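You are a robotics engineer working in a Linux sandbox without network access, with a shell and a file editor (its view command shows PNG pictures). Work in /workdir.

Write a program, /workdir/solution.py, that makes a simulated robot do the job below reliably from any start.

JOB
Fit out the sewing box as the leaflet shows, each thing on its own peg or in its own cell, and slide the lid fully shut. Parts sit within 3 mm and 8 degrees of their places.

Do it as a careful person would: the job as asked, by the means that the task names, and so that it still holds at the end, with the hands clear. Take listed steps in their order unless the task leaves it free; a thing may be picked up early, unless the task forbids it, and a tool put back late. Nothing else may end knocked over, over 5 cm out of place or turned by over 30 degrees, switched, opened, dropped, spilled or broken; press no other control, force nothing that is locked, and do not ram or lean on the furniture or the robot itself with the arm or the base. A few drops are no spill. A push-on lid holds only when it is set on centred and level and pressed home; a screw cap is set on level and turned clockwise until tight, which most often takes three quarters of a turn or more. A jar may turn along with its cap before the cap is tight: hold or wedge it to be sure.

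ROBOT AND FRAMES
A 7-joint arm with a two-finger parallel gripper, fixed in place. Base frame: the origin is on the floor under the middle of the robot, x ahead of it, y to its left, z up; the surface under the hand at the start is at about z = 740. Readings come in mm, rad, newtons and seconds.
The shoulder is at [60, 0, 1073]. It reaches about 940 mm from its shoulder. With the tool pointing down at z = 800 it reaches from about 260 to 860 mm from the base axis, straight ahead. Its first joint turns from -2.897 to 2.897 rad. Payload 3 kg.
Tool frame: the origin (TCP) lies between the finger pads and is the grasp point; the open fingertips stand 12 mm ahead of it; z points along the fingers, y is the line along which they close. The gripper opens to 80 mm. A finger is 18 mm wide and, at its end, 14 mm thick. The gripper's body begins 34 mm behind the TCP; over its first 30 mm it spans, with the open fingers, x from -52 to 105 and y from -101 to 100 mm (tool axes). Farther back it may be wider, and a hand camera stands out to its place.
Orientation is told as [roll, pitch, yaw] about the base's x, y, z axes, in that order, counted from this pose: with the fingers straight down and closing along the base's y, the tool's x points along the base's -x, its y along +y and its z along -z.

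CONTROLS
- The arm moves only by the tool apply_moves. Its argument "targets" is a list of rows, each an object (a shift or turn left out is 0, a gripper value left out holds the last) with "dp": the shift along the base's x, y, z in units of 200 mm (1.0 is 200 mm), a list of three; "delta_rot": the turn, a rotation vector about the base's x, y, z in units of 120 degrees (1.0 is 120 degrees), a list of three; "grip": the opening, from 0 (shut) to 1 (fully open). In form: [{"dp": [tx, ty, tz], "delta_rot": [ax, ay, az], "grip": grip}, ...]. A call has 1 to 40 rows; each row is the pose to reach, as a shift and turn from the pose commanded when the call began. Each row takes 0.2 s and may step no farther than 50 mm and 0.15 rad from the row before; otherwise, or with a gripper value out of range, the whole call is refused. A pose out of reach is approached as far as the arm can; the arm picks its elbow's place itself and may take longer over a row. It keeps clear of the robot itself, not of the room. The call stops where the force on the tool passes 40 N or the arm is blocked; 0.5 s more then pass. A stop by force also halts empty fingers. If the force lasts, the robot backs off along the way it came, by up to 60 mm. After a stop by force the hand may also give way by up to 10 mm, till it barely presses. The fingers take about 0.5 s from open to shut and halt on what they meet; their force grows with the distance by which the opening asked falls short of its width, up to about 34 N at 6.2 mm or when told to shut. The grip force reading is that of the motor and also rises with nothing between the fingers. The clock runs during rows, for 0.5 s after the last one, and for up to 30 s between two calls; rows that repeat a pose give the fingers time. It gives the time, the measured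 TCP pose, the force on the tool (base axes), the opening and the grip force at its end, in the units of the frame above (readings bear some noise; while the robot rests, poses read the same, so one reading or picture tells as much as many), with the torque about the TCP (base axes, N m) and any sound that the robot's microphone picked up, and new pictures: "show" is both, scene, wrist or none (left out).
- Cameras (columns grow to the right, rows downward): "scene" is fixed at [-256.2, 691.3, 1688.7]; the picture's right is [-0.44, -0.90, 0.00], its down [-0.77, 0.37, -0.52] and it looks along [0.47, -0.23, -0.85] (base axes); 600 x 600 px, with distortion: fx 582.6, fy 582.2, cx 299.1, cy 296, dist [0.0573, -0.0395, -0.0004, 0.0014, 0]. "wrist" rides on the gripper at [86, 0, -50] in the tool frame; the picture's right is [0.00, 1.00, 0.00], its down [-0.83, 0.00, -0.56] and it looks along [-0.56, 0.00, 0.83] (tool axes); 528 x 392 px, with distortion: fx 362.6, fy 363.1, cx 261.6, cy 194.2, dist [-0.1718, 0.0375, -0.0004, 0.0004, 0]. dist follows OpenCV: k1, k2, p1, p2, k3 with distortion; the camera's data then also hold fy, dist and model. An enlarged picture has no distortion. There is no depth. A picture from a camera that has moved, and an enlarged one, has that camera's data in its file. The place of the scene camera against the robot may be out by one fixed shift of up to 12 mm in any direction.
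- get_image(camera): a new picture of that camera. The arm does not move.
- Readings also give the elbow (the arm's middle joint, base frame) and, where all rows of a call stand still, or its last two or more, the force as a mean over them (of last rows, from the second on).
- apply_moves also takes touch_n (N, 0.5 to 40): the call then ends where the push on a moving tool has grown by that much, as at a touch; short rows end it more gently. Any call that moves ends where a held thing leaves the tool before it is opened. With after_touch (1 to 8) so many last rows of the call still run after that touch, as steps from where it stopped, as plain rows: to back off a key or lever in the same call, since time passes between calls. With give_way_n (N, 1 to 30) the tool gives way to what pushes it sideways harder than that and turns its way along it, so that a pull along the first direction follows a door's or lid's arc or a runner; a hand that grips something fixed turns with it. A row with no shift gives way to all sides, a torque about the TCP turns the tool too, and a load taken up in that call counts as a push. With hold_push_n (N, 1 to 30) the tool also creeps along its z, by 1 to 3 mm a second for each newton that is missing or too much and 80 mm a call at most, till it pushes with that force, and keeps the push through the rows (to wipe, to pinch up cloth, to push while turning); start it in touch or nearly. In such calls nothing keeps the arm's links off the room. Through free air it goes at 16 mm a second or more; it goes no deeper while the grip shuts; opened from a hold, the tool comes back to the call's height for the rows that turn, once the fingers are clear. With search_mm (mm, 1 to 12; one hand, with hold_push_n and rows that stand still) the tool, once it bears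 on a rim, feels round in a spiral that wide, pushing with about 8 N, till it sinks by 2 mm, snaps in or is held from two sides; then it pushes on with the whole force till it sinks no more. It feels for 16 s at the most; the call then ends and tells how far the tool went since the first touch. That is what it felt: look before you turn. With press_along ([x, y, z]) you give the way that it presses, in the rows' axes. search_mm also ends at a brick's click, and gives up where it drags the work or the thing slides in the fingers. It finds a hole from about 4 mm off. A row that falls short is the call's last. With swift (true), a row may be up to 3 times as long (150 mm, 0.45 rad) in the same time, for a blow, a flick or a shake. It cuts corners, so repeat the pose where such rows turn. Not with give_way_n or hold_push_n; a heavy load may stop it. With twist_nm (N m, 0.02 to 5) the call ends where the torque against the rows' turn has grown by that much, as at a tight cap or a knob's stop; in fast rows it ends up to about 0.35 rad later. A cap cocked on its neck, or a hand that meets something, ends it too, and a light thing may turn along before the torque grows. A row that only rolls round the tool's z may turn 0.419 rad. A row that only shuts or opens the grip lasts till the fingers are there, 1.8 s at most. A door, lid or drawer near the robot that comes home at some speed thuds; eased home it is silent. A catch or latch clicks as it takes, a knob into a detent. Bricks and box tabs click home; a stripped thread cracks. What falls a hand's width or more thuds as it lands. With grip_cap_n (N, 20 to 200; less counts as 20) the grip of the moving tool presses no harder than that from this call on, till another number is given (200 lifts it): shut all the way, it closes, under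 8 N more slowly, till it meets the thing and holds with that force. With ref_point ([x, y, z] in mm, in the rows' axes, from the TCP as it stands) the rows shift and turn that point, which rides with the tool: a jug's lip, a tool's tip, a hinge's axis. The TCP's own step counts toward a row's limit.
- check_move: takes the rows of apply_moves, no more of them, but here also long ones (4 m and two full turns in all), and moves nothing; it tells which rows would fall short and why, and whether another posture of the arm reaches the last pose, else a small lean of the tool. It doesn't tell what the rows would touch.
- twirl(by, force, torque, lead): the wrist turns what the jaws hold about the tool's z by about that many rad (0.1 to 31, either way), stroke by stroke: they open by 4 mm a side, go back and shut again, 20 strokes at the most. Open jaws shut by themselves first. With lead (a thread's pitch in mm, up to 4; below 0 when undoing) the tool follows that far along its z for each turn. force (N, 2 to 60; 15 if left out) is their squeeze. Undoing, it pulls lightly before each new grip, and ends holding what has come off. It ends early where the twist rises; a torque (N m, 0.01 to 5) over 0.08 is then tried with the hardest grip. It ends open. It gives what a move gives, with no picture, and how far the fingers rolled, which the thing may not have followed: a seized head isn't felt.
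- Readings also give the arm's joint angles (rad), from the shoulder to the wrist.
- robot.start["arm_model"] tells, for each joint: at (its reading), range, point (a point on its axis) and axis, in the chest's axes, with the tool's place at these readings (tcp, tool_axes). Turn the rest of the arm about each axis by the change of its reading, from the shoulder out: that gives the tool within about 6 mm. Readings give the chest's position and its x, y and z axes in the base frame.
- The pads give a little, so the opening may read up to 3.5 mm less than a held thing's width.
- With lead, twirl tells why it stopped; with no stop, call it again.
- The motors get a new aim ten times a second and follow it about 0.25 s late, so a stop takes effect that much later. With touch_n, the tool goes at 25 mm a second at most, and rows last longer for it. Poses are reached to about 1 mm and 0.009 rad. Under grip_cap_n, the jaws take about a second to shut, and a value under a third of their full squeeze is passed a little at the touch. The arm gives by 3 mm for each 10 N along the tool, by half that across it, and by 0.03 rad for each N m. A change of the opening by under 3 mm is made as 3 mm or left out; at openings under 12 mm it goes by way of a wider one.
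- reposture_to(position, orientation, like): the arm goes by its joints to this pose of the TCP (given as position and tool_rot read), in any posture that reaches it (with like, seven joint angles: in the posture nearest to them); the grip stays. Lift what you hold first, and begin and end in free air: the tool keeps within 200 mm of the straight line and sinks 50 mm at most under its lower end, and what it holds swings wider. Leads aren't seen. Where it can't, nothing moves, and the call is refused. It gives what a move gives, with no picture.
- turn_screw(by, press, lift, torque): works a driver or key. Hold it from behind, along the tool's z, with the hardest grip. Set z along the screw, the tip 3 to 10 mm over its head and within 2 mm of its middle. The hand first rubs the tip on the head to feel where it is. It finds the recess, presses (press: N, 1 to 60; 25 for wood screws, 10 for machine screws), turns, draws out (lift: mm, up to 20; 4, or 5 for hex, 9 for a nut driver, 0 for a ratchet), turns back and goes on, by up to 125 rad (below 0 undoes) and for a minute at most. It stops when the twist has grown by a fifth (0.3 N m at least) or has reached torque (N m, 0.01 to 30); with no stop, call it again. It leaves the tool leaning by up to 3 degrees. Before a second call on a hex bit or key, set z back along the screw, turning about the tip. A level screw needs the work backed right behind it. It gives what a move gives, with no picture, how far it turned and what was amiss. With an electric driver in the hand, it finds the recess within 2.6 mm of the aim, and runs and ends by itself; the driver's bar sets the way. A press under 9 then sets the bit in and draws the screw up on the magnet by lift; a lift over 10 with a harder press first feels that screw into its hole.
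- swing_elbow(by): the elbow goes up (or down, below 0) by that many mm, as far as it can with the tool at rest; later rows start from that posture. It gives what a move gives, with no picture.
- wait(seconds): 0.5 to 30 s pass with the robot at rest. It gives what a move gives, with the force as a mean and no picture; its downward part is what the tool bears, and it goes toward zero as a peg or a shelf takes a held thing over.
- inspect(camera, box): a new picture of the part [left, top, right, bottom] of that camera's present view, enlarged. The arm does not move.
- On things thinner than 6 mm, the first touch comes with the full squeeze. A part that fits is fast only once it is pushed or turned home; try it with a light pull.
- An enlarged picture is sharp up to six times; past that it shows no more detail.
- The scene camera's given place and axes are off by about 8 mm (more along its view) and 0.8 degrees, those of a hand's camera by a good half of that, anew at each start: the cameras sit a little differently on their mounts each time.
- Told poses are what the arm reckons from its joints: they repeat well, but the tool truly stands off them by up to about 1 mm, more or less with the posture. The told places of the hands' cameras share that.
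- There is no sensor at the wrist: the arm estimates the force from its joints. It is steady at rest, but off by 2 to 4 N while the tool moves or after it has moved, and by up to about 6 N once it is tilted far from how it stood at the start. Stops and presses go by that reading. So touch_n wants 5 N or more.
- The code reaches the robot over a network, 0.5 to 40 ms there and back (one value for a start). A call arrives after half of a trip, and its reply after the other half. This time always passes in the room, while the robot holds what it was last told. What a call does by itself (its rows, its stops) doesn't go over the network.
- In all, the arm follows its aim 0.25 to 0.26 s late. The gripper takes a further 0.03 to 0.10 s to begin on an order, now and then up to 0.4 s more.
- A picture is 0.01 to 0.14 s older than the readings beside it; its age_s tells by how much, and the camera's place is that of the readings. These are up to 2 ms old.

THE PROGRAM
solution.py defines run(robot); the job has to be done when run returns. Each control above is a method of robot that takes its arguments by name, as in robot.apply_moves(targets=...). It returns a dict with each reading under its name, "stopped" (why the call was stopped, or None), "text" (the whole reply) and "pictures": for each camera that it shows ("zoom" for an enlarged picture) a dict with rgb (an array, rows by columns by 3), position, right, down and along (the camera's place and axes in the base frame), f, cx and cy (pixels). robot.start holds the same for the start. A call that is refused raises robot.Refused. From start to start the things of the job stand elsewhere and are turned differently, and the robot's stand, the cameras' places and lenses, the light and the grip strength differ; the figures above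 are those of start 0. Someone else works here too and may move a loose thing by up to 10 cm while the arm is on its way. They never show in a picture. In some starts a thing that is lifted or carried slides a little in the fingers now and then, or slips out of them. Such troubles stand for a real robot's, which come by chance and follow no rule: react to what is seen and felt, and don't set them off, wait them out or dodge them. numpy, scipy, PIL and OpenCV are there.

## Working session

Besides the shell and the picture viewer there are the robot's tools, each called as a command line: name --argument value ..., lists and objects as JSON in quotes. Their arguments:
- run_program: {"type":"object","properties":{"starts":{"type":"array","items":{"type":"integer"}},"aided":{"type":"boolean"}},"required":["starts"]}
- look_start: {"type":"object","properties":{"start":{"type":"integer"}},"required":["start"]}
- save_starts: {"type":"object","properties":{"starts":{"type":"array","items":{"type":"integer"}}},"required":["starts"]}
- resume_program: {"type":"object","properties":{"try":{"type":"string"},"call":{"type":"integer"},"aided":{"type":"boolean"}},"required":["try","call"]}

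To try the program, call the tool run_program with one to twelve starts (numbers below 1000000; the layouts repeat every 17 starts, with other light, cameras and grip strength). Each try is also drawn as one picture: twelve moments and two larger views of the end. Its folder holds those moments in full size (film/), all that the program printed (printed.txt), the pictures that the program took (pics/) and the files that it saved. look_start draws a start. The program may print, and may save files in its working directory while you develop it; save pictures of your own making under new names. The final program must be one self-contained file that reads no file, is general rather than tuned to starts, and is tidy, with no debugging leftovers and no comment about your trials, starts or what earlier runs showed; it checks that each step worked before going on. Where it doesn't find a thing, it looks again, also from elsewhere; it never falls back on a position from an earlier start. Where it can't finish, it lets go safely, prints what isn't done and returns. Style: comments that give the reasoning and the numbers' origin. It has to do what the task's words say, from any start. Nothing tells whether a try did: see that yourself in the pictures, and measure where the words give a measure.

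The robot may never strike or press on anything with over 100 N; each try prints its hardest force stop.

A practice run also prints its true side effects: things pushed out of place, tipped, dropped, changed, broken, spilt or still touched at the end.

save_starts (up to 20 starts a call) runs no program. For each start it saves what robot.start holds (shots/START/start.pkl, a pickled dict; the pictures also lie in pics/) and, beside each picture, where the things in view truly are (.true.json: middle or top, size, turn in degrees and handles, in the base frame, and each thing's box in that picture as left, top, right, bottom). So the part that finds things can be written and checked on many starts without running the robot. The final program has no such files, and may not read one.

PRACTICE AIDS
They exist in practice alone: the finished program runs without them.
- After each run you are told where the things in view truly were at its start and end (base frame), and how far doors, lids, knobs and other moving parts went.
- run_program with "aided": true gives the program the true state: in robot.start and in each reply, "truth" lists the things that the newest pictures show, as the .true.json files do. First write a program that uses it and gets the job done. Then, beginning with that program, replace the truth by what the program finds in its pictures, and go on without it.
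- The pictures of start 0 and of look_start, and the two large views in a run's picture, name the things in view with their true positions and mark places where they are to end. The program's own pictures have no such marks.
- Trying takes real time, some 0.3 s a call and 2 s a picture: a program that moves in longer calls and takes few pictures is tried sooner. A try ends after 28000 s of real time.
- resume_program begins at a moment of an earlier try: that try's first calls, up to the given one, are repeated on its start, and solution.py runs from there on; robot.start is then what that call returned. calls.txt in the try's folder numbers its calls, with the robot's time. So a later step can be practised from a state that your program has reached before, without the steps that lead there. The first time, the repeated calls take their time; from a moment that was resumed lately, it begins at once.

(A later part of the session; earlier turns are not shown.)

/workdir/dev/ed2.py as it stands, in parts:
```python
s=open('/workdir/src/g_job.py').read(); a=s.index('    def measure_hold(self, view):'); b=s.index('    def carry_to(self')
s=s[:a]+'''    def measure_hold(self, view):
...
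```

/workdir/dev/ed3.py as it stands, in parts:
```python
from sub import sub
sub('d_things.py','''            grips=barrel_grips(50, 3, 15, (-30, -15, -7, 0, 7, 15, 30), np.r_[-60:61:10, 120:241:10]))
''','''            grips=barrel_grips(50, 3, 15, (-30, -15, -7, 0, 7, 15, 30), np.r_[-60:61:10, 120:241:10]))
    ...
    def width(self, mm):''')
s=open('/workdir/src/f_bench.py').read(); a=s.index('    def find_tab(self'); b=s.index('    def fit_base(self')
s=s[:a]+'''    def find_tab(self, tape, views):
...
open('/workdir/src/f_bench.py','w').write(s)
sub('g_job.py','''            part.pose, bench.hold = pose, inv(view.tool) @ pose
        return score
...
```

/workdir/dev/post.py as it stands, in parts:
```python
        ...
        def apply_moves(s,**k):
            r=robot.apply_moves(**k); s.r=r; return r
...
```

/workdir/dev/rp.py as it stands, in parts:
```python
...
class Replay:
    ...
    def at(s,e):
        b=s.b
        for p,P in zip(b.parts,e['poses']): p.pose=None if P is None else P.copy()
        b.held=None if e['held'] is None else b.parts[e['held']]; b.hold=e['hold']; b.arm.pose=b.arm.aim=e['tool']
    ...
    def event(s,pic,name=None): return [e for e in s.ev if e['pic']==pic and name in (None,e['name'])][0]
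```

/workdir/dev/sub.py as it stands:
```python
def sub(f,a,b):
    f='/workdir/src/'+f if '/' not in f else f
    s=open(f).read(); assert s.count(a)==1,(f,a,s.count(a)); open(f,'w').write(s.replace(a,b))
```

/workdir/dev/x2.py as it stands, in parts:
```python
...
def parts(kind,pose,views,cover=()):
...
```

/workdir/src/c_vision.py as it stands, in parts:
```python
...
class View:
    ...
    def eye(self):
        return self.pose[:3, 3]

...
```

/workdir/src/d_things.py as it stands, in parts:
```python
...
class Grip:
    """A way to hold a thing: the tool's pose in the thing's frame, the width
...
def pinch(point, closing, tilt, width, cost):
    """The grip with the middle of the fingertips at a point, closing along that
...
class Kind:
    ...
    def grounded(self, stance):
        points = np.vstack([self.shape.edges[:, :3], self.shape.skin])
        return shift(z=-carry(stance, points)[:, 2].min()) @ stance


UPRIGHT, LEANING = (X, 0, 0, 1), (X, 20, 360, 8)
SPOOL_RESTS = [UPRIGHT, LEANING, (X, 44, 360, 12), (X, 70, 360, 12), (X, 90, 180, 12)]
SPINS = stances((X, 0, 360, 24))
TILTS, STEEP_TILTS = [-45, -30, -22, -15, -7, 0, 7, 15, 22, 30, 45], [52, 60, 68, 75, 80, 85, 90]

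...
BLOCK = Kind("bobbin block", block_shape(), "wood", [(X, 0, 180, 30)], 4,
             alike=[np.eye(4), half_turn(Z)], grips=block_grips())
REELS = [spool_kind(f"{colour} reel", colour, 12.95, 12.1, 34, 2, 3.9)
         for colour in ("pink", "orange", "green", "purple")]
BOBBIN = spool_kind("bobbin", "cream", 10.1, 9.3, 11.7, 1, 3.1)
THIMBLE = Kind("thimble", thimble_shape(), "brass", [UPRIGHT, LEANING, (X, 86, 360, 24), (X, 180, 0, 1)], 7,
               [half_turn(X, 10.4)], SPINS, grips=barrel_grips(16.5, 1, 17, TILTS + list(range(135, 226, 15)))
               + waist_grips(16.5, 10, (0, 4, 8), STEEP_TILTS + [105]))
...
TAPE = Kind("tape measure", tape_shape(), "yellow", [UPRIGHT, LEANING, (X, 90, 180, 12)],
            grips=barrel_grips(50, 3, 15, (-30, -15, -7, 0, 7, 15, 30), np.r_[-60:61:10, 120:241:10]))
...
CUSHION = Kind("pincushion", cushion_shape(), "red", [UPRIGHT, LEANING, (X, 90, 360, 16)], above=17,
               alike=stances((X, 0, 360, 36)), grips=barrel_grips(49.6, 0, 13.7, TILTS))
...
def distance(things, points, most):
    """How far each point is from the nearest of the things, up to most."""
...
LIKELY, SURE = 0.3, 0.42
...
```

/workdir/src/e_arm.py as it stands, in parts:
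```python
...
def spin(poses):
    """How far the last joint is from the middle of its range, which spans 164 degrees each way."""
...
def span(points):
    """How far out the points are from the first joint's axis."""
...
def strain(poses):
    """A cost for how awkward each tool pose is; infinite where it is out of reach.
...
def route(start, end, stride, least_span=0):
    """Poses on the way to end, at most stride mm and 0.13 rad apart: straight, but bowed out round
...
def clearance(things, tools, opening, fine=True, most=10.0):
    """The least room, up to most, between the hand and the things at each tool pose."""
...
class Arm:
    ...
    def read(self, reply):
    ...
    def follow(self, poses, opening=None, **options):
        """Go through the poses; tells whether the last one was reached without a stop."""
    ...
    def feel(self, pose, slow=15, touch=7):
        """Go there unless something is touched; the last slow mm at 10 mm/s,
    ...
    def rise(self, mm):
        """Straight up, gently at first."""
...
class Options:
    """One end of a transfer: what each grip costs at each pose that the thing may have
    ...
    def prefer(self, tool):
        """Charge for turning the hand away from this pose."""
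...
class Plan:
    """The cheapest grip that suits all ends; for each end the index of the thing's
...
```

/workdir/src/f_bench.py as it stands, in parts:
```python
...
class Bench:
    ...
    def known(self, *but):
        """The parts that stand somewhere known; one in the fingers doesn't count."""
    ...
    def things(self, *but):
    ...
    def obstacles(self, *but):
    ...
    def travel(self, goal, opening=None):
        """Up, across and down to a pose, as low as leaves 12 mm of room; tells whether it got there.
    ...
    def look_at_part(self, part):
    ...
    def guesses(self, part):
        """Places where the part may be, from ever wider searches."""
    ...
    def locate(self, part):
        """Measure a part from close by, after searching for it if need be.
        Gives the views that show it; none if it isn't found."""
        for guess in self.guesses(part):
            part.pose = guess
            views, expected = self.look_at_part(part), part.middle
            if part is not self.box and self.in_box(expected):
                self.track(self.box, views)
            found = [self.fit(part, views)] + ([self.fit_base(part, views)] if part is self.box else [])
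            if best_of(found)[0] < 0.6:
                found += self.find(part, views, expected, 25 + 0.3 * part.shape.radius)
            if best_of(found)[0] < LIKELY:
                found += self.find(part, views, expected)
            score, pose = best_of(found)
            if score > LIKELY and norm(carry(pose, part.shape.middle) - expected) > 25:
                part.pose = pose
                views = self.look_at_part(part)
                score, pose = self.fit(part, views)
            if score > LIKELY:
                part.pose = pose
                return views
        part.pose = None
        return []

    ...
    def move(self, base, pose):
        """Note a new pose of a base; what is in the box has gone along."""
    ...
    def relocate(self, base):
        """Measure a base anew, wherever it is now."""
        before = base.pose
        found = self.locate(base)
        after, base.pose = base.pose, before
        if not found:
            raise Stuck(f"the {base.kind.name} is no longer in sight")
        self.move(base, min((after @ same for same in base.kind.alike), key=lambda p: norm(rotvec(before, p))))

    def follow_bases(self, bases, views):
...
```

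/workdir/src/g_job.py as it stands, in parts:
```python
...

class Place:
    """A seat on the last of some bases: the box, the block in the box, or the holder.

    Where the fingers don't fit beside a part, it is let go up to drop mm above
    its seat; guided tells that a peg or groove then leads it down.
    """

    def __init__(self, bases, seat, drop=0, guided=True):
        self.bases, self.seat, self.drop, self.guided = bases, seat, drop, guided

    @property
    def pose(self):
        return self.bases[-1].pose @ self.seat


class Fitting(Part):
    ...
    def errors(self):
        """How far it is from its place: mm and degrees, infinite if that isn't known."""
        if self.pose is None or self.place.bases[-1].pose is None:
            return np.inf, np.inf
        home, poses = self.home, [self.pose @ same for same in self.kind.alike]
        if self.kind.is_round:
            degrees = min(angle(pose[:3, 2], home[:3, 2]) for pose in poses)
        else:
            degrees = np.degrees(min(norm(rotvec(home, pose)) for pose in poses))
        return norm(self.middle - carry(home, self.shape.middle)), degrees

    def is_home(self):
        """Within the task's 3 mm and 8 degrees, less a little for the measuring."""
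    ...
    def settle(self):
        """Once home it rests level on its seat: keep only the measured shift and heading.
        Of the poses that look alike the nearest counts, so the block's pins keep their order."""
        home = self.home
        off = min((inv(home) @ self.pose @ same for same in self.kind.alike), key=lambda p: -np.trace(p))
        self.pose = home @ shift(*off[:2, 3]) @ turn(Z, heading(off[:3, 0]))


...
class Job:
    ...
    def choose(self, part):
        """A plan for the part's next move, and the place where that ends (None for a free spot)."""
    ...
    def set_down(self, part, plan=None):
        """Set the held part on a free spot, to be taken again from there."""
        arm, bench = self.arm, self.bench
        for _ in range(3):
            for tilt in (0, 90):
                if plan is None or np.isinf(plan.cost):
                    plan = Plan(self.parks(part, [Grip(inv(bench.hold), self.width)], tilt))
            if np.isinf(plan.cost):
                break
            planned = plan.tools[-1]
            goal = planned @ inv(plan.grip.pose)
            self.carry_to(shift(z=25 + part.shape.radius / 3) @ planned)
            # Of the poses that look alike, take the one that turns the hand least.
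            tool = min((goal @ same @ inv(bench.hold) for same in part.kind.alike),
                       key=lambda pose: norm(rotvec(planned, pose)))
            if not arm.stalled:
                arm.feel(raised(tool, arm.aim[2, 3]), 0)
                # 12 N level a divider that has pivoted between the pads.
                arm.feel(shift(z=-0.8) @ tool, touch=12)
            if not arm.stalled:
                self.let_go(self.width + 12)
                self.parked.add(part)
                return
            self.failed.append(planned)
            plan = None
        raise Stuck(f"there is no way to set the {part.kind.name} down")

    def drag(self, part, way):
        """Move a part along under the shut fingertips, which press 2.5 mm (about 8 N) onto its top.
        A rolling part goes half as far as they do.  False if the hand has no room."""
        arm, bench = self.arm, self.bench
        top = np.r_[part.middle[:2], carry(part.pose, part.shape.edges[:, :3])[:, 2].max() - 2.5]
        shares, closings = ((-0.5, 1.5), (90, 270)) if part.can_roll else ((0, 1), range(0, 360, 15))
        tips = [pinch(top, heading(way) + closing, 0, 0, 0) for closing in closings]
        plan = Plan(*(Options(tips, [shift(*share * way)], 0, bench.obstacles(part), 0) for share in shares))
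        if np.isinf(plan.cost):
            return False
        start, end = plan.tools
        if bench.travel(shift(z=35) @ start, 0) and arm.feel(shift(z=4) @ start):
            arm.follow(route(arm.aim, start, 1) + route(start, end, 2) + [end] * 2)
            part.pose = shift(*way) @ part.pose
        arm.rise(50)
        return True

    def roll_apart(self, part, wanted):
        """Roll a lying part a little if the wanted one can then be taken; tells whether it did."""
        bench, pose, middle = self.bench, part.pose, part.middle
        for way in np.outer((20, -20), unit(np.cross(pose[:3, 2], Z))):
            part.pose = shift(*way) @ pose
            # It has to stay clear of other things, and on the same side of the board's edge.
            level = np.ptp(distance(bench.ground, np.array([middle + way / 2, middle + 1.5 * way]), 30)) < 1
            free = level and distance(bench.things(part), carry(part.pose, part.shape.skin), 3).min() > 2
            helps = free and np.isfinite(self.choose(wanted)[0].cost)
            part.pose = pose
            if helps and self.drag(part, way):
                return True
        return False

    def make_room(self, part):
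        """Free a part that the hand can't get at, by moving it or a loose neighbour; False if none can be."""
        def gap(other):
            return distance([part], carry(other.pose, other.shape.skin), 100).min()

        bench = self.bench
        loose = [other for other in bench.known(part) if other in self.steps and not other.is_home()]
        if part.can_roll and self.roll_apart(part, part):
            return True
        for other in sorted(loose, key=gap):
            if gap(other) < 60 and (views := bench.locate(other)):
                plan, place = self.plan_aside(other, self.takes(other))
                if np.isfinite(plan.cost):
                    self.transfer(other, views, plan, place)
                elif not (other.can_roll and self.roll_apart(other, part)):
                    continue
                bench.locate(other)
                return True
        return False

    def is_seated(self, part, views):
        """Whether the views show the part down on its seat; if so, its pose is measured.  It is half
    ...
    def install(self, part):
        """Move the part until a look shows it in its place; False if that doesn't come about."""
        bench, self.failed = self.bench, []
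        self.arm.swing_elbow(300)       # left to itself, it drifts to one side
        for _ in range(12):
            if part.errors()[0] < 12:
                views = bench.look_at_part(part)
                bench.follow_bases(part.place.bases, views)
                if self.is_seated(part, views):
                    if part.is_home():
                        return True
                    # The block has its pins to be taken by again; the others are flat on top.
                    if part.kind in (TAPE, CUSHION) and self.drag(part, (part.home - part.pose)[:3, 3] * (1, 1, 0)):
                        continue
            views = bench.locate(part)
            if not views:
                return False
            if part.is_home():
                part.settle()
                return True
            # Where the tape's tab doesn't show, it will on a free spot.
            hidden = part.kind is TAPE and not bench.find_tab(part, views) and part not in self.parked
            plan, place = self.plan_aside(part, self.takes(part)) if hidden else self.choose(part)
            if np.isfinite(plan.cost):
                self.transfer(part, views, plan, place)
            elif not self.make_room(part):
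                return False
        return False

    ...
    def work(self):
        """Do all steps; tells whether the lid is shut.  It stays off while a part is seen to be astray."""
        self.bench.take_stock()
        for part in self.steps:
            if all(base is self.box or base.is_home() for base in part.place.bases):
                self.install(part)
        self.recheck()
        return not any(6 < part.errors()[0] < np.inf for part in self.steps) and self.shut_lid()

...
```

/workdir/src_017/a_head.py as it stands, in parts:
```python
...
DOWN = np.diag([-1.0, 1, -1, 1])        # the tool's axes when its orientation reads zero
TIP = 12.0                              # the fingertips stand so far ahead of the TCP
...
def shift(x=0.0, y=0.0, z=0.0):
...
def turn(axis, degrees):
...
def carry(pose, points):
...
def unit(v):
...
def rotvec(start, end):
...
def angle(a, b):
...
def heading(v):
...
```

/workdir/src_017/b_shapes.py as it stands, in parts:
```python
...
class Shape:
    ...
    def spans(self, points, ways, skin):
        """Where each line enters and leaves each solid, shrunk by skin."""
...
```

```bash
cd /workdir && cp -r src src_019 && cd dev && cat > e1.py <<'EOF'
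from sub import sub
sub('f_bench.py','''        Gives the views that show it; none if it isn't found."""
        for guess in self.guesses(part):''','''        Gives the views that show it; none if it isn't found."""
        before = np.eye(4) if part.pose is None else part.pose
        for guess in self.guesses(part):''')
sub('f_bench.py','''            if score > LIKELY:
                part.pose = pose
                return views''','''            if score > LIKELY:
                part.pose = part.kind.nearest(pose, before)
                return views''')
sub('f_bench.py','''        self.move(base, min((after @ same for same in base.kind.alike), key=lambda p: norm(rotvec(before, p))))''','''        self.move(base, after)''')
sub('d_things.py','''        return shift(z=-carry(stance, points)[:, 2].min()) @ stance
''','''        return shift(z=-carry(stance, points)[:, 2].min()) @ stance

    def nearest(self, pose, other):
        """Of the poses that look like this one, the one turned least from the other.
        So the block's pins keep their order, and the hand makes no needless turn."""
        return min((pose @ same for same in self.alike), key=lambda p: norm(rotvec(other, p)))
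''')
sub('g_job.py','''        home, poses = self.home, [self.pose @ same for same in self.kind.alike]
        if self.kind.is_round:
            degrees = min(angle(pose[:3, 2], home[:3, 2]) for pose in poses)
        else:
            degrees = np.degrees(min(norm(rotvec(home, pose)) for pose in poses))
        return''','''        home = self.home
        pose = self.kind.nearest(self.pose, home)
        degrees = angle(pose[:3, 2], home[:3, 2]) if self.kind.is_round else np.degrees(norm(rotvec(home, pose)))
        return''')
sub('g_job.py','''        """Once home it rests level on its seat: keep only the measured shift and heading.
        Of the poses that look alike the nearest counts, so the block's pins keep their order."""
        home = self.home
        off = min((inv(home) @ self.pose @ same for same in self.kind.alike), key=lambda p: -np.trace(p))
        self.pose = home @ shift(*off[:2, 3]) @ turn(Z, heading(off[:3, 0]))''','''        """Once home it rests level on its seat: keep only the measured shift and heading."""
        off = inv(self.home) @ self.kind.nearest(self.pose, self.home)
        self.pose = self.home @ shift(*off[:2, 3]) @ turn(Z, heading(off[:3, 0]))''')
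sub('g_job.py','''            # Of the poses that look alike, take the one that turns the hand least.
            tool = min((goal @ same @ inv(bench.hold) for same in part.kind.alike),
                       key=lambda pose: norm(rotvec(planned, pose)))
''','''            tool = part.kind.nearest(goal, planned @ bench.hold) @ inv(bench.hold)
''')
s=open('/workdir/src/g_job.py').read()
a=s.index('    def drag(self'); b=s.index('    def make_room(')
s=s[:a]+'''    def drag(self, part, way):
        """Move a part along under the shut fingertips, which press 2.5 mm (about 8 N) into it.
        On a lying part they may lean, and it rolls as far along them as along the board.
        False if the hand has no room."""
        arm, bench, shape = self.arm, self.bench, part.shape
        enter, leave = shape.spans(shape.middle[None], part.pose[2:3, :3], 0)
        touch = DOWN @ shift(z=2.5 - leave[leave > enter].max() - TIP)
        leans, closings = (range(-30, 31, 15), range(0, 360, 90)) if part.can_roll else ([0], range(0, 360, 15))
        tips = [Grip(shift(*part.middle) @ turn(Z, heading(way)) @ turn(Y, lean) @ turn(Z, closing) @ touch, 0)
                for lean, closing in itertools.product(leans, closings)]
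        plan = Plan(*(Options(tips, [pose], 0, bench.obstacles(part), 0) for pose in (np.eye(4), shift(*way))))
        if np.isinf(plan.cost):
            return False
        ahead = plan.tools[0][:3, 2]
        roll = unit(way - (way @ ahead) * ahead) * norm(way) / 2 * part.can_roll
        start, end = shift(*-roll) @ plan.tools[0], shift(*roll) @ plan.tools[1]
        if bench.travel(shift(z=35) @ start, 0) and arm.feel(shift(z=4) @ start):
            arm.follow(route(arm.aim, start, 1) + route(start, end, 2) + [end] * 2)
            part.pose = shift(*way) @ part.pose
        arm.rise(50)
        return True

    def roll_apart(self, part, wanted):
        """Roll a lying part 15 mm toward where the wanted one could be taken; tells whether it did."""
        bench, pose, middle = self.bench, part.pose, part.middle
        for way in np.outer((15, -15, 30, -30, 45, -45), unit(np.cross(pose[:3, 2], Z))):
            part.pose = shift(*way) @ pose
            # It has to end clear of other things, and on the same side of the board's edge.
            level = np.ptp(distance(bench.ground, np.array([middle + way / 2, middle + 1.5 * way]), 30)) < 1
            free = level and distance(bench.things(part), carry(part.pose, part.shape.skin), 3).min() > 2
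            helps = free and np.isfinite(self.choose(wanted)[0].cost)
            part.pose = pose
            if helps and self.drag(part, 15 * unit(way)):
                return True
        return False

'''+s[b:]
open('/workdir/src/g_job.py','w').write(s)
sub('g_job.py','''        for _ in range(12):
            if part.errors()[0] < 12:
                views = bench.look_at_part(part)
                bench.follow_bases(part.place.bases, views)
                if self.is_seated(part, views):
                    if part.is_home():
                        return True
                    # The block has its pins to be taken by again; the others are flat on top.
                    if part.kind in (TAPE, CUSHION) and self.drag(part, (part.home - part.pose)[:3, 3] * (1, 1, 0)):
                        continue
''','''        # A part that nothing guides may bounce aside; the worse it has, the more drags that is worth.
        worth = iter(() if part.place.guided else (1.6, 1.9, 2.5, 2.5))
        for _ in range(14):
            if part.errors()[0] < 12:
                views = bench.look_at_part(part)
                bench.follow_bases(part.place.bases, views)
                if self.is_seated(part, views):
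                    way = (part.home - part.pose)[:3, 3] * (1, 1, 0)
                    if norm(way) > next(worth, np.inf) and self.drag(part, way):
                        continue
                    if part.is_home():
                        return True
''')
sub('g_job.py','''            elif not self.make_room(part):
                return False''','''            elif part.errors()[0] < ASTRAY or not self.make_room(part):
                return False''')
sub('g_job.py','''base is self.box or base.is_home() for base''','''base is self.box or base.errors()[0] < ASTRAY for base''')
sub('g_job.py','''not any(6 < part.errors()[0] < np.inf''','''not any(ASTRAY < part.errors()[0] < np.inf''')
sub('g_job.py','''class Place:
''','''ASTRAY = 6.0        # a part that is farther than this from its place isn't on its seat


class Place:
''')
EOF
python3 e1.py && cd .. && python3 build.py dev && python3 dev/sm.py 019_start50 | head -40 | cut -c1-190; cat dev/lib.py
```

```text
2399 lines
== 019_start50
[75s p16] locate divider holder find0.52 find0.65 find0.60 find0.61 find0.75,0.74,0.73 fit0.61 [-231.4 -135.1 9.4] tilt 0 yaw 135 
[82s p18] locate bobbin fit0.54 find0.54 [237.6 -276.1 0.8] tilt 90 yaw 129 | e [-0.6 -1.1 -0.3] tilt 90 yaw 129.0
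   ok: lon 58/47 0.8, sho 52/38 0.6
[187s p32] locate short divider fit0.47 find0.47 [-183.3 -121.9 23.2] tilt 0 yaw 45 | e [0.1 -1.1 -1.1] tilt 0 yaw 45.0
[187s p32] plan True cost 0.0 grip 0.0 w 5 rooms [8. 10.] (tilt 0 spin -69 r 731) (tilt 0 spin -63 r 712)
[201s p34] hold 0.34 moved [-0.2 0. -0.2] turned [-0.2 -0.4 0.] w 4.5 | e [-0.4 -1.1 -2.] tilt 0 yaw 31.0
[215s p34] let go  [-0.1 0. -0.8] force [0.9, -0.6, 1.7] q [-5 6 45]
[223s p36] seat short divider fit0.40 find0.40,0.22,0.20 s0.37 HOME err 0.6 mm 0.0 deg [-0.1 -0.4 -0.4] | e [-1.4 -1. -0.8] tilt 0 yaw 31.0
   ok: pin 66/52 0.6
[278s p44] locate orange reel fit0.61 [217.9 141.8 3.6] tilt 90 yaw 135 | e [-0.8 -0.9 -0.9] tilt 90 yaw -45.0
[278s p44] plan True cost inf grip 4.9 w 25.9 rooms [0. 0.] (tilt 135 spin 145 r 869) (tilt 45 spin 9 r 800)
[278s p44] plan False cost 21.1 grip 4.5 w 25.9 rooms [3.5 8.6] (tilt 23 spin -40 r 840) (tilt 53 spin -106 r 626)
[278s p44] drag False orange reel [-14.1 14.2 -0.]
[286s p46] locate purple reel fit0.59 find0.59 [253.1 151. 3.8] tilt 90 yaw 138 | e [-0.6 -1.1 -0.7] tilt 90 yaw 138.0
[286s p46] plan False cost 12.4 grip 1.5 w 25.9 rooms [5.6 7.4] (tilt 22 spin -34 r 844) (tilt 53 spin -106 r 626)
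[286s p46] drag False purple reel [14.9 -13.3 0.]
[286s p46] make_room False
[293s p48] locate green reel fit0.61 [162.5 35.5 17.7] tilt 0 yaw 0 | e [-0.4 -1. -0.7] tilt 0 yaw -168.0
[293s p48] plan True cost 1.8 grip 0.0 w 25.9 rooms [10. 7.7] (tilt 7 spin 36 r 746) (tilt 7 spin -49 r 789)
[305s p50] hold 0.47 moved [-0.2 0.1 -2.3] turned [0.1 0. -0.] w 24.4 | e [-0.6 -1.5 -1.3] tilt 0 yaw 119.0
[311s p50] let go  [0.3 -0.2 -0.1] force [-0.8, -0.6, -0.9] q [-3 3 46]
[320s p52] seat green reel fit0.61 s0.61 HOME err 0.6 mm 0.1 deg [0.2 -0. -0.6] | e [-0.6 -0.5 -0.9] tilt 0 yaw 118.0
[330s p54] locate purple reel fit0.63 [253.2 150.9 3.8] tilt 90 yaw 138 | e [-0.7 -1.2 -0.6] tilt 90 yaw 138.0
[330s p54] plan True cost inf grip 4.9 w 25.9 rooms [0. 0.] (tilt 135 spin 151 r 876) (tilt 45 spin 14 r 774)
[330s p54] plan False cost 21.2 grip 0.0 w 25.9 rooms [2.4 10.] (tilt 46 spin 150 r 850) (tilt 30 spin 14 r 620)
[330s p54] drag False purple reel [14.9 -13.3 0.]
[338s p56] locate orange reel fit0.63 [217.9 141.8 3.8] tilt 90 yaw 135 | e [-0.8 -0.9 -0.6] tilt 90 yaw -45.0
[338s p56] plan False cost 15.9 grip 5.3 w 25.9 rooms [5.9 10.] (tilt 22 spin -28 r 841) (tilt 53 spin -106 r 624)
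[338s p56] drag False orange reel [-14.1 14.2 -0.]
[344s p58] locate thimble fit0.54 find0.54 [331.3 114.3 10.7] tilt 0 yaw 0 | e [-1.2 -1. -0.6] tilt 0 yaw -85.0
[357s p60] hold 0.54 moved [-0. 0.4 0.2] turned [-0.1 -0. 0.] w 14.7 | e [-1.1 -0.9 -1.4] tilt 1 yaw -19.0
[361s p60] let go  [162.3 -127.9 -21.5] force [1.4, -0.5, 3.2] q [26 12 16]
[368s p62] locate thimble fit0.63 [246. -84.8 10.5] tilt 0 yaw 90 | e [-0.6 -0.9 -0.7] tilt 0 yaw -18.0
[368s p62] make_room True
[376s p64] locate purple reel fit0.62 [253.3 151. 3.7] tilt 90 yaw 138 | e [-0.6 -1.3 -0.7] tilt 90 yaw 138.0
[376s p64] plan True cost inf grip 4.9 w 25.9 rooms [0. 0.] (tilt 135 spin 151 r 876) (tilt 45 spin 14 r 774)
[376s p64] plan False cost 21.1 grip 0.0 w 25.9 rooms [4.7 10.] (tilt 43 spin 140 r 850) (tilt 30 spin 83 r 629)
[376s p64] drag False purple reel [14.9 -13.3 0.]
[384s p66] locate orange reel fit0.60 [217.9 141.7 3.4] tilt 90 yaw 135 | e [-0.9 -0.9 -1.] tilt 90 yaw -45.0
import sys,pickle,glob,json,time
sys.path.insert(0,'/workdir'); sys.path.insert(0,'/workdir/meas')
from mont import mont
import numpy as np
np.set_printoptions(suppress=True,precision=2,linewidth=220)
def src(upto='z'):
    return ''.join(open(f).read() for f in sorted(glob.glob('/workdir/src/*.py')) if f.split('/')[-1][0]<=upto)
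def survey(s):
    d=glob.glob(f'/workdir/runs/01[01]_start{s}')[0]
    L=pickle.load(open(d+'/log.pkl','rb')); D={}; n='start'
    for c,p,*r in L:
        if c=='name': n=p
        else: D.setdefault(n,[]).append(p)
    truth,c,yaw=pickle.load(open(d+'/truth.pkl','rb'))
    return D,truth,c,yaw
def draw(view,items,scale=1,crop=None):
    """items: (shape,pose)"""
    import cv2
    from numpy.linalg import inv
    im=view.rgb[:,:,::-1]; o=np.zeros(2)
    if crop is not None:
        c=view.project(np.array(crop[0],float)); h=int(crop[1]*view.scale(np.array(crop[0],float))); o=np.round(c-h)
        im=cv2.getRectSubPix(np.ascontiguousarray(im),(2*h+1,2*h+1),(float(o[0]+h),float(o[1]+h))); scale=crop[2]/(2*h+1)
    im=cv2.resize(im,None,fx=scale,fy=scale,interpolation=cv2.INTER_CUBIC)
    for shape,pose in items:
        P=shape.outline((inv(pose)@np.r_[view.eye,1])[:3])[0]; P=P@pose[:3,:3].T+pose[:3,3]; P=P[view.sees(P)]
        for u in view.project(P)-o:
            cv2.circle(im,tuple(np.round(((u+.5)*scale-.5)*16).astype(int)),8,(0,255,0),-1,cv2.LINE_AA,4)
    return im
```

```bash
cd /workdir/dev && cat > e2.py <<'EOF'
from rp import *
R=Replay('019_start50'); j=R.job; b=R.b
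e=R.event(44,'locate'); part=R.at(e)
def trav(goal,op=None):
    print('travel',goal[:3,3],'tilt',angle(goal[:3,2],-Z),'spin',spin(goal),'strain',strain(shift(z=-35)@goal)); return False
b.travel=trav; b.arm.rise=lambda mm:None
t=time.time(); print(j.roll_apart(part,part),time.time()-t)
e=R.event(54,'locate'); part=R.at(e)
t=time.time(); print(j.roll_apart(part,part),time.time()-t)
R=Replay('019_start48'); j=R.job; b=R.b
b.travel=trav; b.arm.rise=lambda mm:None
for e in R.ev:
    if e['name']=='seat' and b.parts[e['part']].kind in (BLOCK,TAPE,CUSHION):
        part=R.at(e); way=(part.home-part.pose)[:3,3]*(1,1,0); print(e['pic'],part.kind.name,way,j.drag(part,way))
EOF
OMP_NUM_THREADS=1 timeout 500 python3 e2.py
```

```text
False 1.7128586769104004
False 1.5337119102478027
travel [408.11 546.65 815.35] tilt 0.00011459665254114654 spin -63.50270540385742 strain 0.0
79 bobbin block [-1.75  1.27  0.  ] True
travel [459.44 494.75 816.85] tilt 0.00011459665254114654 spin -60.21897489842283 strain 0.0
105 tape measure [-0.01  0.14  0.  ] True
travel [353.56 601.04 834.07] tilt 0.00011459665254114654 spin -25.51738368714581 strain 0.0
111 pincushion [0.02 0.18 0.  ] True
travel [408.22 546.75 815.27] tilt 0.00011459665254114654 spin -19.866053553997688 strain 0.0
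116 bobbin block [-2.04  1.56  0.  ] True
travel [458.97 495.1  816.68] tilt 0.00011459665254114654 spin -68.63270344320745 strain 0.0
220 tape measure [-0.28  0.53 -0.  ] True
travel [353.35 600.84 834.4 ] tilt 0.00011459665254114654 spin -6.371062420001067 strain 0.0
220 pincushion [-0.16  0.74 -0.  ] True
```

```bash
cd /workdir && grep -n -B6 -A6 "STOP" runs/019_start37/trace.txt | cut -c1-260 | head -80
```

```text
72-[550s p84] seat bobbin fit0.58 find0.60 s0.56 HOME err 0.6 mm 0.1 deg [-0.2 -0.1  0.5] | est-true [-0.3 -1.2 -1.3] tilt 0 yaw 51.0
73-[558s p86] locate bobbin fit0.66 [ 199.1 -230.4    6.1] tilt 0 yaw -0 | est-true [ 0.2 -1.1 -1. ] tilt 0 yaw -16.0
74-[558s p86]   plan final=True cost 11.3 grip 4.9 w 20.2 rooms [6.3 2.2] (tilt 15 spin 44 r 441) (tilt 15 spin 82 r 651)
75-[568s p87]   grasp True opening 19.2
76-[573s p88]   hold 0.43 moved [-0.4 -0.4  1.5] turned [-0.1 -0.6 -0. ] w 19.2 | est-true [ 0.3 -1.8 -0.5] tilt 1 yaw 44.0
77-[578s p88]   let go off home [ 0.1  0.2 10.4] force [0.5, 1.1, -0.8] q [ -5 -23  25]
78:[579s p88]    STOP stopped in row 1: the force on the tool passed its limit at 40 N (the readings are from after the stop); the c [460.8, 513.0, 800.1] [0.7, 1.0, 0.2] 29.4 []
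79-[586s p90] seat bobbin fit0.57 find0.57 s0.55 HOME err 0.8 mm 0.1 deg [ 0.  -0.4  0.7] | est-true [ 0.  -0.8 -1.2] tilt 0 yaw 44.0
80-[594s p92] locate bobbin fit0.66 [ 191.5 -132.3    6.5] tilt 0 yaw -0 | est-true [-0.1 -1.3 -0.6] tilt 0 yaw 71.0
81-[594s p92]   plan final=True cost 16.9 grip 4.9 w 20.2 rooms [9.  1.5] (tilt 0 spin 26 r 535) (tilt 0 spin -71 r 620)
82-[602s p93]   grasp False opening 33.9
83-[611s p97] locate bobbin fit0.00 find find0.54 fit0.67 [234.2 -76.8   6.3] tilt 0 yaw 0 | est-true [ 0.4 -1.2 -0.9] tilt 0 yaw 70.0
84-[611s p97]   plan final=True cost 16.9 grip 4.9 w 20.2 rooms [8.8 1.5] (tilt 0 spin 59 r 599) (tilt 0 spin -71 r 620)
```

```bash
cd /workdir && ls runs/019_start37; awk '$0 ~ / 57[0-9]\./ || $0 ~ / 58[0-1]\./' runs/019_start37/calls.txt | cut -c1-420 | head -20
```

```text
calls.txt
film
film.png
pics
printed.txt
solution.py
trace.pkl
trace.txt
290 572.9 s apply_moves
291 573.0 s get_image
292 574.3 s apply_moves
293 578.2 s apply_moves
294 579.0 s apply_moves
295 580.6 s apply_moves
```

```bash
cd /workdir/dev && cat > e2.py <<'EOF'
from rp import *
R=Replay('019_start50'); j=R.job; b=R.b
e=R.event(44,'locate'); part=R.at(e)
pose,middle=part.pose,part.middle
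print(carry(inv(b.board),middle), span(middle))
for way in np.outer((15, -15, 30, -30, 45, -45), unit(np.cross(pose[:3, 2], Z))):
    part.pose = shift(*way) @ pose
    lv=distance(b.ground, np.array([middle + way / 2, middle + 1.5 * way]), 30)
    print(way,lv,distance(b.things(part), carry(part.pose, part.shape.skin), 3).min(), j.choose(part)[0].cost, span(part.middle))
part.pose=pose
shape=part.shape
enter, leave = shape.spans(shape.middle[None], part.pose[2:3, :3], 0); print(enter,leave)
touch = DOWN @ shift(z=2.5 - leave[leave > enter].max() - TIP)
way=-15*unit(np.cross(pose[:3, 2], Z))
for lean in range(-45,46,15):
    T=np.array([shift(*part.middle) @ turn(Z, heading(way)) @ turn(Y, lean) @ turn(Z, c) @ touch for c in (0,90,180,270)])
    print(lean,strain(T),spin(T),clearance(b.obstacles(part),T,0))
EOF
OMP_NUM_THREADS=1 timeout 500 python3 e2.py
```

```text
[251.12 212.39  12.71] 847.0458477127208
[ 10.57 -10.65   0.  ] [12.71 12.71] -0.30764452777123097 inf 849.9501671018612
[-10.57  10.65  -0.  ] [12.71 12.71] 3.0 21.100503965282492 844.398039847465
[ 21.13 -21.29   0.  ] [12.71 12.71] -0.7710622583274471 inf 853.1083782179147
[-21.13  21.29  -0.  ] [12.71 12.71] 3.0 23.35414144398351 842.0091634116101
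[ 31.7  -31.94   0.  ] [12.71 12.71] -0.9010646372523752 inf 856.517672564156
[-31.7   31.94  -0.  ] [12.71 12.71] 3.0 27.09678518477741 839.8814278456198
[[692749.45    -12.1     -12.95]] [[     12.95      12.1  -692749.45]]
-45 [inf inf inf inf] [  56.68  146.68 -123.32  -33.32] [-12.49 -21.68   3.17 -21.68]
-30 [inf inf inf inf] [  56.38  146.38 -123.62  -33.62] [-10.4   -5.36 -10.4    3.65]
-15 [inf inf inf inf] [  56.04  146.04 -123.96  -33.96] [-25.21 -18.64 -25.21   8.5 ]
0 [inf inf inf inf] [  55.67  145.67 -124.33  -34.33] [-26.36 -20.45 -26.36  10.  ]
15 [inf inf inf inf] [  55.29  145.29 -124.71  -34.71] [-26.92 -19.9  -26.92   4.58]
30 [inf inf inf inf] [  54.95  144.95 -125.05  -35.05] [-30.71 -24.19 -30.71  -2.51]
45 [inf inf inf inf] [  54.65  144.65 -125.35  -35.35] [-36.21 -30.75 -36.21 -21.68]
```

```bash
cd /workdir/dev && cat > e1.py <<'EOF'
from sub import sub
s=open('/workdir/src/g_job.py').read()
a=s.index('    def drag(self'); b=s.index('        if bench.travel(shift(z=35) @ start, 0)')
s=s[:a]+'''    def drag(self, part, way):
        """Move a part along under the shut fingertips, which press 2.5 mm (about 8 N) into it.
        On a lying part they may lean and bear on one edge, along which it rolls as far
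        as along the board.  False if the hand has no room."""
        arm, bench, shape = self.arm, self.bench, part.shape
        enter, leave = shape.spans(shape.middle[None], part.pose[2:3, :3], 0)
        top, base = (leave[leave > enter].max() - 2.5) * Z, shift(*part.middle) @ turn(Z, heading(way))
        leans, closings = (range(-30, 31, 15), (90, 270)) if part.can_roll else ([0], range(0, 360, 15))
        tips = [Grip(base @ turn(Y, lean) @ pinch(top, closing, tilt, 0, 0).pose @ shift(9 * np.sign(tilt)), 0)
                for lean, tilt, closing in itertools.product(leans, leans, closings)]
        plan = Plan(*(Options(tips, [pose], 0, bench.obstacles(part), 0) for pose in (np.eye(4), shift(*way))))
        if np.isinf(plan.cost):
            return False
        edge = plan.tools[0][:3, 1]
        roll = edge * np.sign(edge @ way) * norm(way) / 2 * part.can_roll
        start, end = shift(*-roll) @ plan.tools[0], shift(*roll) @ plan.tools[1]
'''+s[b:]
open('/workdir/src/g_job.py','w').write(s)
EOF
python3 e1.py; cat > e2.py <<'EOF'
from rp import *
R=Replay('019_start50'); j=R.job; b=R.b
e=R.event(44,'locate'); part=R.at(e)
def trav(goal,op=None):
    g=shift(z=-35)@goal
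    print('travel',goal[:3,3],'tilt',angle(goal[:3,2],-Z),'spin',spin(goal),'strain',strain(g),'gap',clearance([part],g[None],0)); return False
b.travel=trav; b.arm.rise=lambda mm:None
t=time.time(); print(j.roll_apart(part,part),time.time()-t)
e=R.event(54,'locate'); part=R.at(e)
t=time.time(); print(j.roll_apart(part,part),time.time()-t)
EOF
OMP_NUM_THREADS=1 timeout 500 python3 e2.py; cd ..; sed -n 1,12p runs/019_start37/printed.txt | cut -c1-200; grep -n "^29[0-6] " runs/019_start37/calls.txt
```

```text
travel [772.09 466.74 807.85] tilt 33.22594220346251 spin -37.49779579550366 strain 6.502260683200644 gap [-2.44]
True 0.83481764793396
travel [778.35 460.15 808.1 ] tilt 33.22594220346254 spin -25.345034844230184 strain 5.492967290823321 gap [-2.44]
True 1.0132522583007812
Done: all parts are in place and the lid is shut.
290:290 572.9 s apply_moves
291:291 573.0 s get_image
292:292 574.3 s apply_moves
293:293 578.2 s apply_moves
294:294 579.0 s apply_moves
295:295 580.6 s apply_moves
296:296 582.5 s apply_moves
```

```bash
cd /workdir/dev && cat > e3.py <<'EOF'
from rp import *
R=Replay('019_start37'); j=R.job; b=R.b
for e in R.ev:
    if e['name']=='let' and b.parts[e['part']].kind in (BOBBIN,BLOCK,TAPE,CUSHION,THIMBLE,*REELS):
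        part=R.at(e); w={BOBBIN:20.2}.get(part.kind)
        if w is None: continue
        T=e['tool'][None]
        print(e['pic'],part.kind.name,carry(inv(b.box.pose),T[0,:3,3]),'tilt',angle(T[0,:3,2],-Z),'closing',heading((inv(b.box.pose)@T[0])[:3,1]))
        for o in (24,26,28,30):
            print('  ',o,{t.kind.name+str(i):round(float(clearance([t],T,o)[0]),1) for i,t in enumerate(b.known()) if clearance([t],T,o)[0]<6})
        if e['pic']==88:
            e2=R.event(88,'hold'); R.at(e2); j.width=20.2
            gives=j.gives(part,part.place,[Grip(inv(b.hold),20.2)],30); gives.prefer(e['tool']); p=Plan(gives); print('plan',p.cost,p.rooms,(p.tools[0]-e['tool'])[:3,3], np.degrees(rotvec(p.tools[0],e['tool'])))
EOF
OMP_NUM_THREADS=1 timeout 500 python3 e3.py
```

```text
82 bobbin [-16.15  -8.67  53.04] tilt 0.47247281911042954 closing 149.25870314148665
   24 {'long divider3': 1.5, 'short divider4': 1.3}
   26 {'long divider3': 1.2, 'short divider4': 1.3}
   28 {'long divider3': 1.1, 'short divider4': 1.3}
   30 {'long divider3': 1.1, 'short divider4': 1.3}
88 bobbin [ 12.17 -11.61  51.22] tilt 15.529733813192228 closing -45.86857845080359
   24 {'long divider3': 1.6, 'short divider5': 1.3, 'bobbin12': 4.4}
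   26 {'long divider3': 1.2, 'short divider5': 1.2, 'bobbin12': 4.3}
   28 {'long divider3': 1.1, 'short divider5': 0.7, 'bobbin12': 4.3}
   30 {'long divider3': 0.9, 'short divider5': 0.6, 'bobbin12': 4.3}
plan 12.131979319807305 [np.float64(1.5959382292704767)] [0.06 0.05 0.34] [ 0.2  -0.12  0.07]
99 bobbin [-16.7  -47.36  52.83] tilt 0.00011459665254114654 closing 163.5703091412328
   24 {'box0': 3.5, 'short divider4': 1.2}
   26 {'box0': 3.3, 'short divider4': 1.2}
   28 {'box0': 3.0, 'short divider4': 1.2}
   30 {'box0': 2.8, 'short divider4': 1.2}
108 bobbin [ 14.5  -48.38  52.69] tilt 0.492875585261739 closing 178.7869669970508
   24 {'box0': 4.9, 'short divider5': 1.5, 'bobbin14': 5.5}
   26 {'box0': 4.8, 'short divider5': 1.5, 'bobbin14': 5.5}
   28 {'box0': 4.8, 'short divider5': 1.5, 'bobbin14': 5.5}
   30 {'box0': 4.8, 'short divider5': 1.5, 'bobbin14': 5.5}
```

```bash
cd /workdir && cat > solution.py <<'EOF'
def run(robot):
    s = robot.start
    print(s["position"], s["gripper_width"], s["ft_force"])
    r = robot.apply_moves(targets=[{"grip": 24.2 / 80}], show="wrist")
    print(r["text"][:900])
    r = robot.wait(seconds=1)
    print(r["position"], r["gripper_width"], r["ft_force"])
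    r = robot.inspect(camera="wrist", box=[140, 120, 400, 380])
EOF
```

```text
(no output)
```

resume_program --try "019_start37" --call 293

```text
start 37: the program ran to its end; ended at 581 s after 3 calls; force stops 1, the hardest at 40 N; side effects: none; picture: runs/020_start37/film.png
truly, at the start (base frame, mm): walnut sewing box middle [460.0, 531.0, 778.0], turned -45.0 degrees; long divider middle [223.0, 715.0, 772.0], turned 45.0 degrees; short divider middle [257.0, 681.0, 772.0], turned 45.0 degrees; short divider middle [292.0, 646.0, 772.0], turned 45.0 degrees; pink silk reel middle [588.0, 574.0, 757.0], turned 151.0 degrees; orange silk reel middle [720.0, 455.0, 757.0], turned -47.0 degrees; green silk reel middle [787.0, 360.0, 757.0], turned -32.0 degrees; purple silk reel middle [551.0, 620.0, 752.0], turned -37.0 degrees; brass thimble middle [703.0, 373.0, 759.0], turned -127.0 degrees; bobbin block middle [171.0, 512.0, 763.0], turned 73.0 degrees; cream bobbin middle [483.0, 250.0, 755.0], turned 127.0 degrees; cream bobbin middle [550.0, 356.0, 755.0], turned -53.0 degrees; cream bobbin middle [503.0, 302.0, 755.0], turned 71.0 degrees; cream bobbin middle [439.0, 227.0, 755.0], turned -16.0 degrees; red pincushion middle [116.0, 752.0, 758.0], turned -29.0 degrees; round tape measure middle [573.0, 160.0, 758.0], turned 164.0 degrees
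truly, at the end (base frame, mm): walnut sewing box middle [461.0, 531.0, 778.0], turned -45.0 degrees; long divider middle [470.0, 539.0, 771.0], turned -45.0 degrees; short divider middle [468.0, 485.0, 771.0], turned 45.0 degrees; short divider middle [416.0, 538.0, 771.0], turned 45.0 degrees; pink silk reel middle [432.0, 621.0, 771.0], turned -163.0 degrees; orange silk reel middle [462.0, 591.0, 771.0], turned -16.0 degrees; green silk reel middle [491.0, 562.0, 771.0], turned -3.0 degrees; purple silk reel middle [521.0, 531.0, 771.0], turned 54.0 degrees; brass thimble middle [550.0, 502.0, 780.0], turned -158.0 degrees; bobbin block middle [440.0, 512.0, 768.0], turned -46.0 degrees; cream bobbin middle [443.0, 536.0, 778.0], turned 51.0 degrees; cream bobbin middle [550.0, 356.0, 755.0], turned -53.0 degrees; cream bobbin middle [503.0, 302.0, 755.0], turned 71.0 degrees; cream bobbin middle [464.0, 513.0, 778.0], turned 44.0 degrees; red pincushion middle [116.0, 752.0, 758.0], turned -29.0 degrees; round tape measure middle [573.0, 160.0, 758.0], turned 164.0 degrees
[461.1, 513.4, 799.5] 19.2 [0.5, 1.1, -0.8]
clock: 579.0
position: [460.7, 513.0, 800.2]
tool_rot: [-0.001, 0.272, 3.126]
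ft_force: [0.7, 1.0, 0.2]
mean force: [-0.09, 0.63, 1.48]
ft_torque: [-0.02, 0.1, 0.01]
gripper_width: 29.4
grip_force: 0.1
joint angles: [1.002, 0.663, -0.086, 1.909, -0.4, 0.442, -1.836]
elbow: [206.0, 215.0, 1270.9]
joints allow a turn about the tool's z of: [4.887, -2.094]
chest position: [0.0, -0.0, 1073.0]
chest axes: [[1.0, 0.0, 0.0], [0.0, 1.0, 0.0], [0.0, 0.0, 1.0]]
stops so far: 1, the hardest at 40 N
stopped in row 1: the force on the tool passed its limit at 40 N (the readings are from after the stop); the commanded pose is now the measured one
[460.8, 513.1, 800.4] 29.4 [0.7, 0.9, 0.2]
```

```bash
cd /workdir && cat > solution.py <<'EOF'
def run(robot):
    def show(r): print(r["clock"], r["position"], r["gripper_width"], r["grip_force"], r["ft_force"], r["stopped"])
    r = robot.inspect(camera="wrist", box=[140, 140, 390, 390])
    show(robot.apply_moves(targets=[{"dp": [0, 0, 3 / 200]}] * 2))
    show(robot.apply_moves(targets=[{"grip": 24.2 / 80}]))
    show(robot.wait(seconds=1))
EOF
```

```text
(no output)
```

resume_program --try "019_start37" --call 293

```text
start 37: the program ran to its end; ended at 582 s after 4 calls; force stops 0; side effects: none; picture: runs/021_start37/film.png
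truly, at the start (base frame, mm): walnut sewing box middle [460.0, 531.0, 778.0], turned -45.0 degrees; long divider middle [223.0, 715.0, 772.0], turned 45.0 degrees; short divider middle [257.0, 681.0, 772.0], turned 45.0 degrees; short divider middle [292.0, 646.0, 772.0], turned 45.0 degrees; pink silk reel middle [588.0, 574.0, 757.0], turned 151.0 degrees; orange silk reel middle [720.0, 455.0, 757.0], turned -47.0 degrees; green silk reel middle [787.0, 360.0, 757.0], turned -32.0 degrees; purple silk reel middle [551.0, 620.0, 752.0], turned -37.0 degrees; brass thimble middle [703.0, 373.0, 759.0], turned -127.0 degrees; bobbin block middle [171.0, 512.0, 763.0], turned 73.0 degrees; cream bobbin middle [483.0, 250.0, 755.0], turned 127.0 degrees; cream bobbin middle [550.0, 356.0, 755.0], turned -53.0 degrees; cream bobbin middle [503.0, 302.0, 755.0], turned 71.0 degrees; cream bobbin middle [439.0, 227.0, 755.0], turned -16.0 degrees; red pincushion middle [116.0, 752.0, 758.0], turned -29.0 degrees; round tape measure middle [573.0, 160.0, 758.0], turned 164.0 degrees
truly, at the end (base frame, mm): walnut sewing box middle [461.0, 531.0, 778.0], turned -45.0 degrees; long divider middle [470.0, 540.0, 771.0], turned -45.0 degrees; short divider middle [468.0, 486.0, 771.0], turned 45.0 degrees; short divider middle [416.0, 538.0, 771.0], turned 45.0 degrees; pink silk reel middle [432.0, 621.0, 771.0], turned -163.0 degrees; orange silk reel middle [462.0, 591.0, 771.0], turned -16.0 degrees; green silk reel middle [491.0, 562.0, 771.0], turned -3.0 degrees; purple silk reel middle [521.0, 531.0, 771.0], turned 54.0 degrees; brass thimble middle [550.0, 502.0, 780.0], turned -158.0 degrees; bobbin block middle [440.0, 512.0, 768.0], turned -46.0 degrees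; cream bobbin middle [443.0, 536.0, 778.0], turned 51.0 degrees; cream bobbin middle [550.0, 356.0, 755.0], turned -53.0 degrees; cream bobbin middle [503.0, 302.0, 755.0], turned 71.0 degrees; cream bobbin middle [464.0, 514.0, 778.0], turned 45.0 degrees; red pincushion middle [116.0, 752.0, 758.0], turned -29.0 degrees; round tape measure middle [573.0, 160.0, 758.0], turned 164.0 degrees
579.2 [461.0, 513.4, 802.4] 19.2 25.6 [0.5, 1.1, -0.5] None
580.2 [461.0, 513.4, 802.4] 24.3 0.1 [0.6, 0.9, -0.5] None
581.7 [461.0, 513.4, 802.4] 24.3 0.0 [0.6, 0.9, -0.6] None
```

```bash
cd /workdir && ls runs/021_start37/pics runs/020_start37/pics | tail -12; cat > solution.py <<'EOF'
def run(robot):
    def show(r): print(r["clock"], r["position"], r["gripper_width"], r["grip_force"], r["ft_force"], r["stopped"])
    show(robot.apply_moves(targets=[{"grip": 21.2 / 80}]))
    show(robot.wait(seconds=1))
    for w in (24.3, 27.5, 31, 35):
        show(robot.apply_moves(targets=[{"grip": w / 80}]))
EOF
```

```text
runs/020_start37/pics:
335_wrist.json
335_wrist.png
337_zoom.json
337_zoom.png

runs/021_start37/pics:
336_zoom.json
336_zoom.png
```

resume_program --try "019_start37" --call 293

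```text
start 37: the program ran to its end; ended at 585 s after 6 calls; force stops 1, the hardest at 40 N; side effects: sb short0 is still touched; picture: runs/022_start37/film.png
truly, at the start (base frame, mm): walnut sewing box middle [460.0, 531.0, 778.0], turned -45.0 degrees; long divider middle [223.0, 715.0, 772.0], turned 45.0 degrees; short divider middle [257.0, 681.0, 772.0], turned 45.0 degrees; short divider middle [292.0, 646.0, 772.0], turned 45.0 degrees; pink silk reel middle [588.0, 574.0, 757.0], turned 151.0 degrees; orange silk reel middle [720.0, 455.0, 757.0], turned -47.0 degrees; green silk reel middle [787.0, 360.0, 757.0], turned -32.0 degrees; purple silk reel middle [551.0, 620.0, 752.0], turned -37.0 degrees; brass thimble middle [703.0, 373.0, 759.0], turned -127.0 degrees; bobbin block middle [171.0, 512.0, 763.0], turned 73.0 degrees; cream bobbin middle [483.0, 250.0, 755.0], turned 127.0 degrees; cream bobbin middle [550.0, 356.0, 755.0], turned -53.0 degrees; cream bobbin middle [503.0, 302.0, 755.0], turned 71.0 degrees; cream bobbin middle [439.0, 227.0, 755.0], turned -16.0 degrees; red pincushion middle [116.0, 752.0, 758.0], turned -29.0 degrees; round tape measure middle [573.0, 160.0, 758.0], turned 164.0 degrees
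truly, at the end (base frame, mm): walnut sewing box middle [461.0, 531.0, 778.0], turned -45.0 degrees; long divider middle [470.0, 539.0, 771.0], turned -45.0 degrees; short divider middle [468.0, 485.0, 771.0], turned 45.0 degrees; short divider middle [416.0, 538.0, 771.0], turned 45.0 degrees; pink silk reel middle [432.0, 621.0, 771.0], turned -163.0 degrees; orange silk reel middle [462.0, 591.0, 771.0], turned -16.0 degrees; green silk reel middle [491.0, 562.0, 771.0], turned -3.0 degrees; purple silk reel middle [521.0, 531.0, 771.0], turned 54.0 degrees; brass thimble middle [550.0, 502.0, 780.0], turned -158.0 degrees; bobbin block middle [440.0, 512.0, 768.0], turned -46.0 degrees; cream bobbin middle [443.0, 536.0, 778.0], turned 51.0 degrees; cream bobbin middle [550.0, 356.0, 755.0], turned -53.0 degrees; cream bobbin middle [503.0, 302.0, 755.0], turned 71.0 degrees; cream bobbin middle [465.0, 514.0, 778.0], turned 44.0 degrees; red pincushion middle [116.0, 752.0, 758.0], turned -29.0 degrees; round tape measure middle [573.0, 160.0, 758.0], turned 164.0 degrees
579.0 [461.1, 513.3, 799.8] 29.4 0.1 [0.5, 0.9, 1.0] stopped in row 1: the force on the tool passed its limit at 40 N (the readings are from after the stop); the commanded pose is now the measured one
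580.6 [461.1, 513.3, 799.8] 29.4 0.1 [0.6, 1.0, 1.0] None
581.3 [461.1, 513.3, 799.7] 24.3 0.2 [0.9, 1.0, 0.4] None
582.6 [461.1, 513.2, 799.7] 27.3 0.1 [0.7, 0.9, 0.3] None
583.3 [461.1, 513.3, 800.0] 31.2 0.0 [0.7, 1.4, 0.9] None
584.5 [461.1, 513.6, 800.6] 35.1 0.0 [0.6, 1.6, 1.3] None
```

```bash
cd /workdir && cat > solution.py <<'EOF'
def run(robot):
    def show(r): print(r["clock"], r["position"], r["gripper_width"], r["grip_force"], r["ft_force"], r["stopped"])
    for w in (13, 16.1, 19.2, 24.2):
        show(robot.apply_moves(targets=[{"grip": w / 80}]))
EOF
```

```text
(no output)
```

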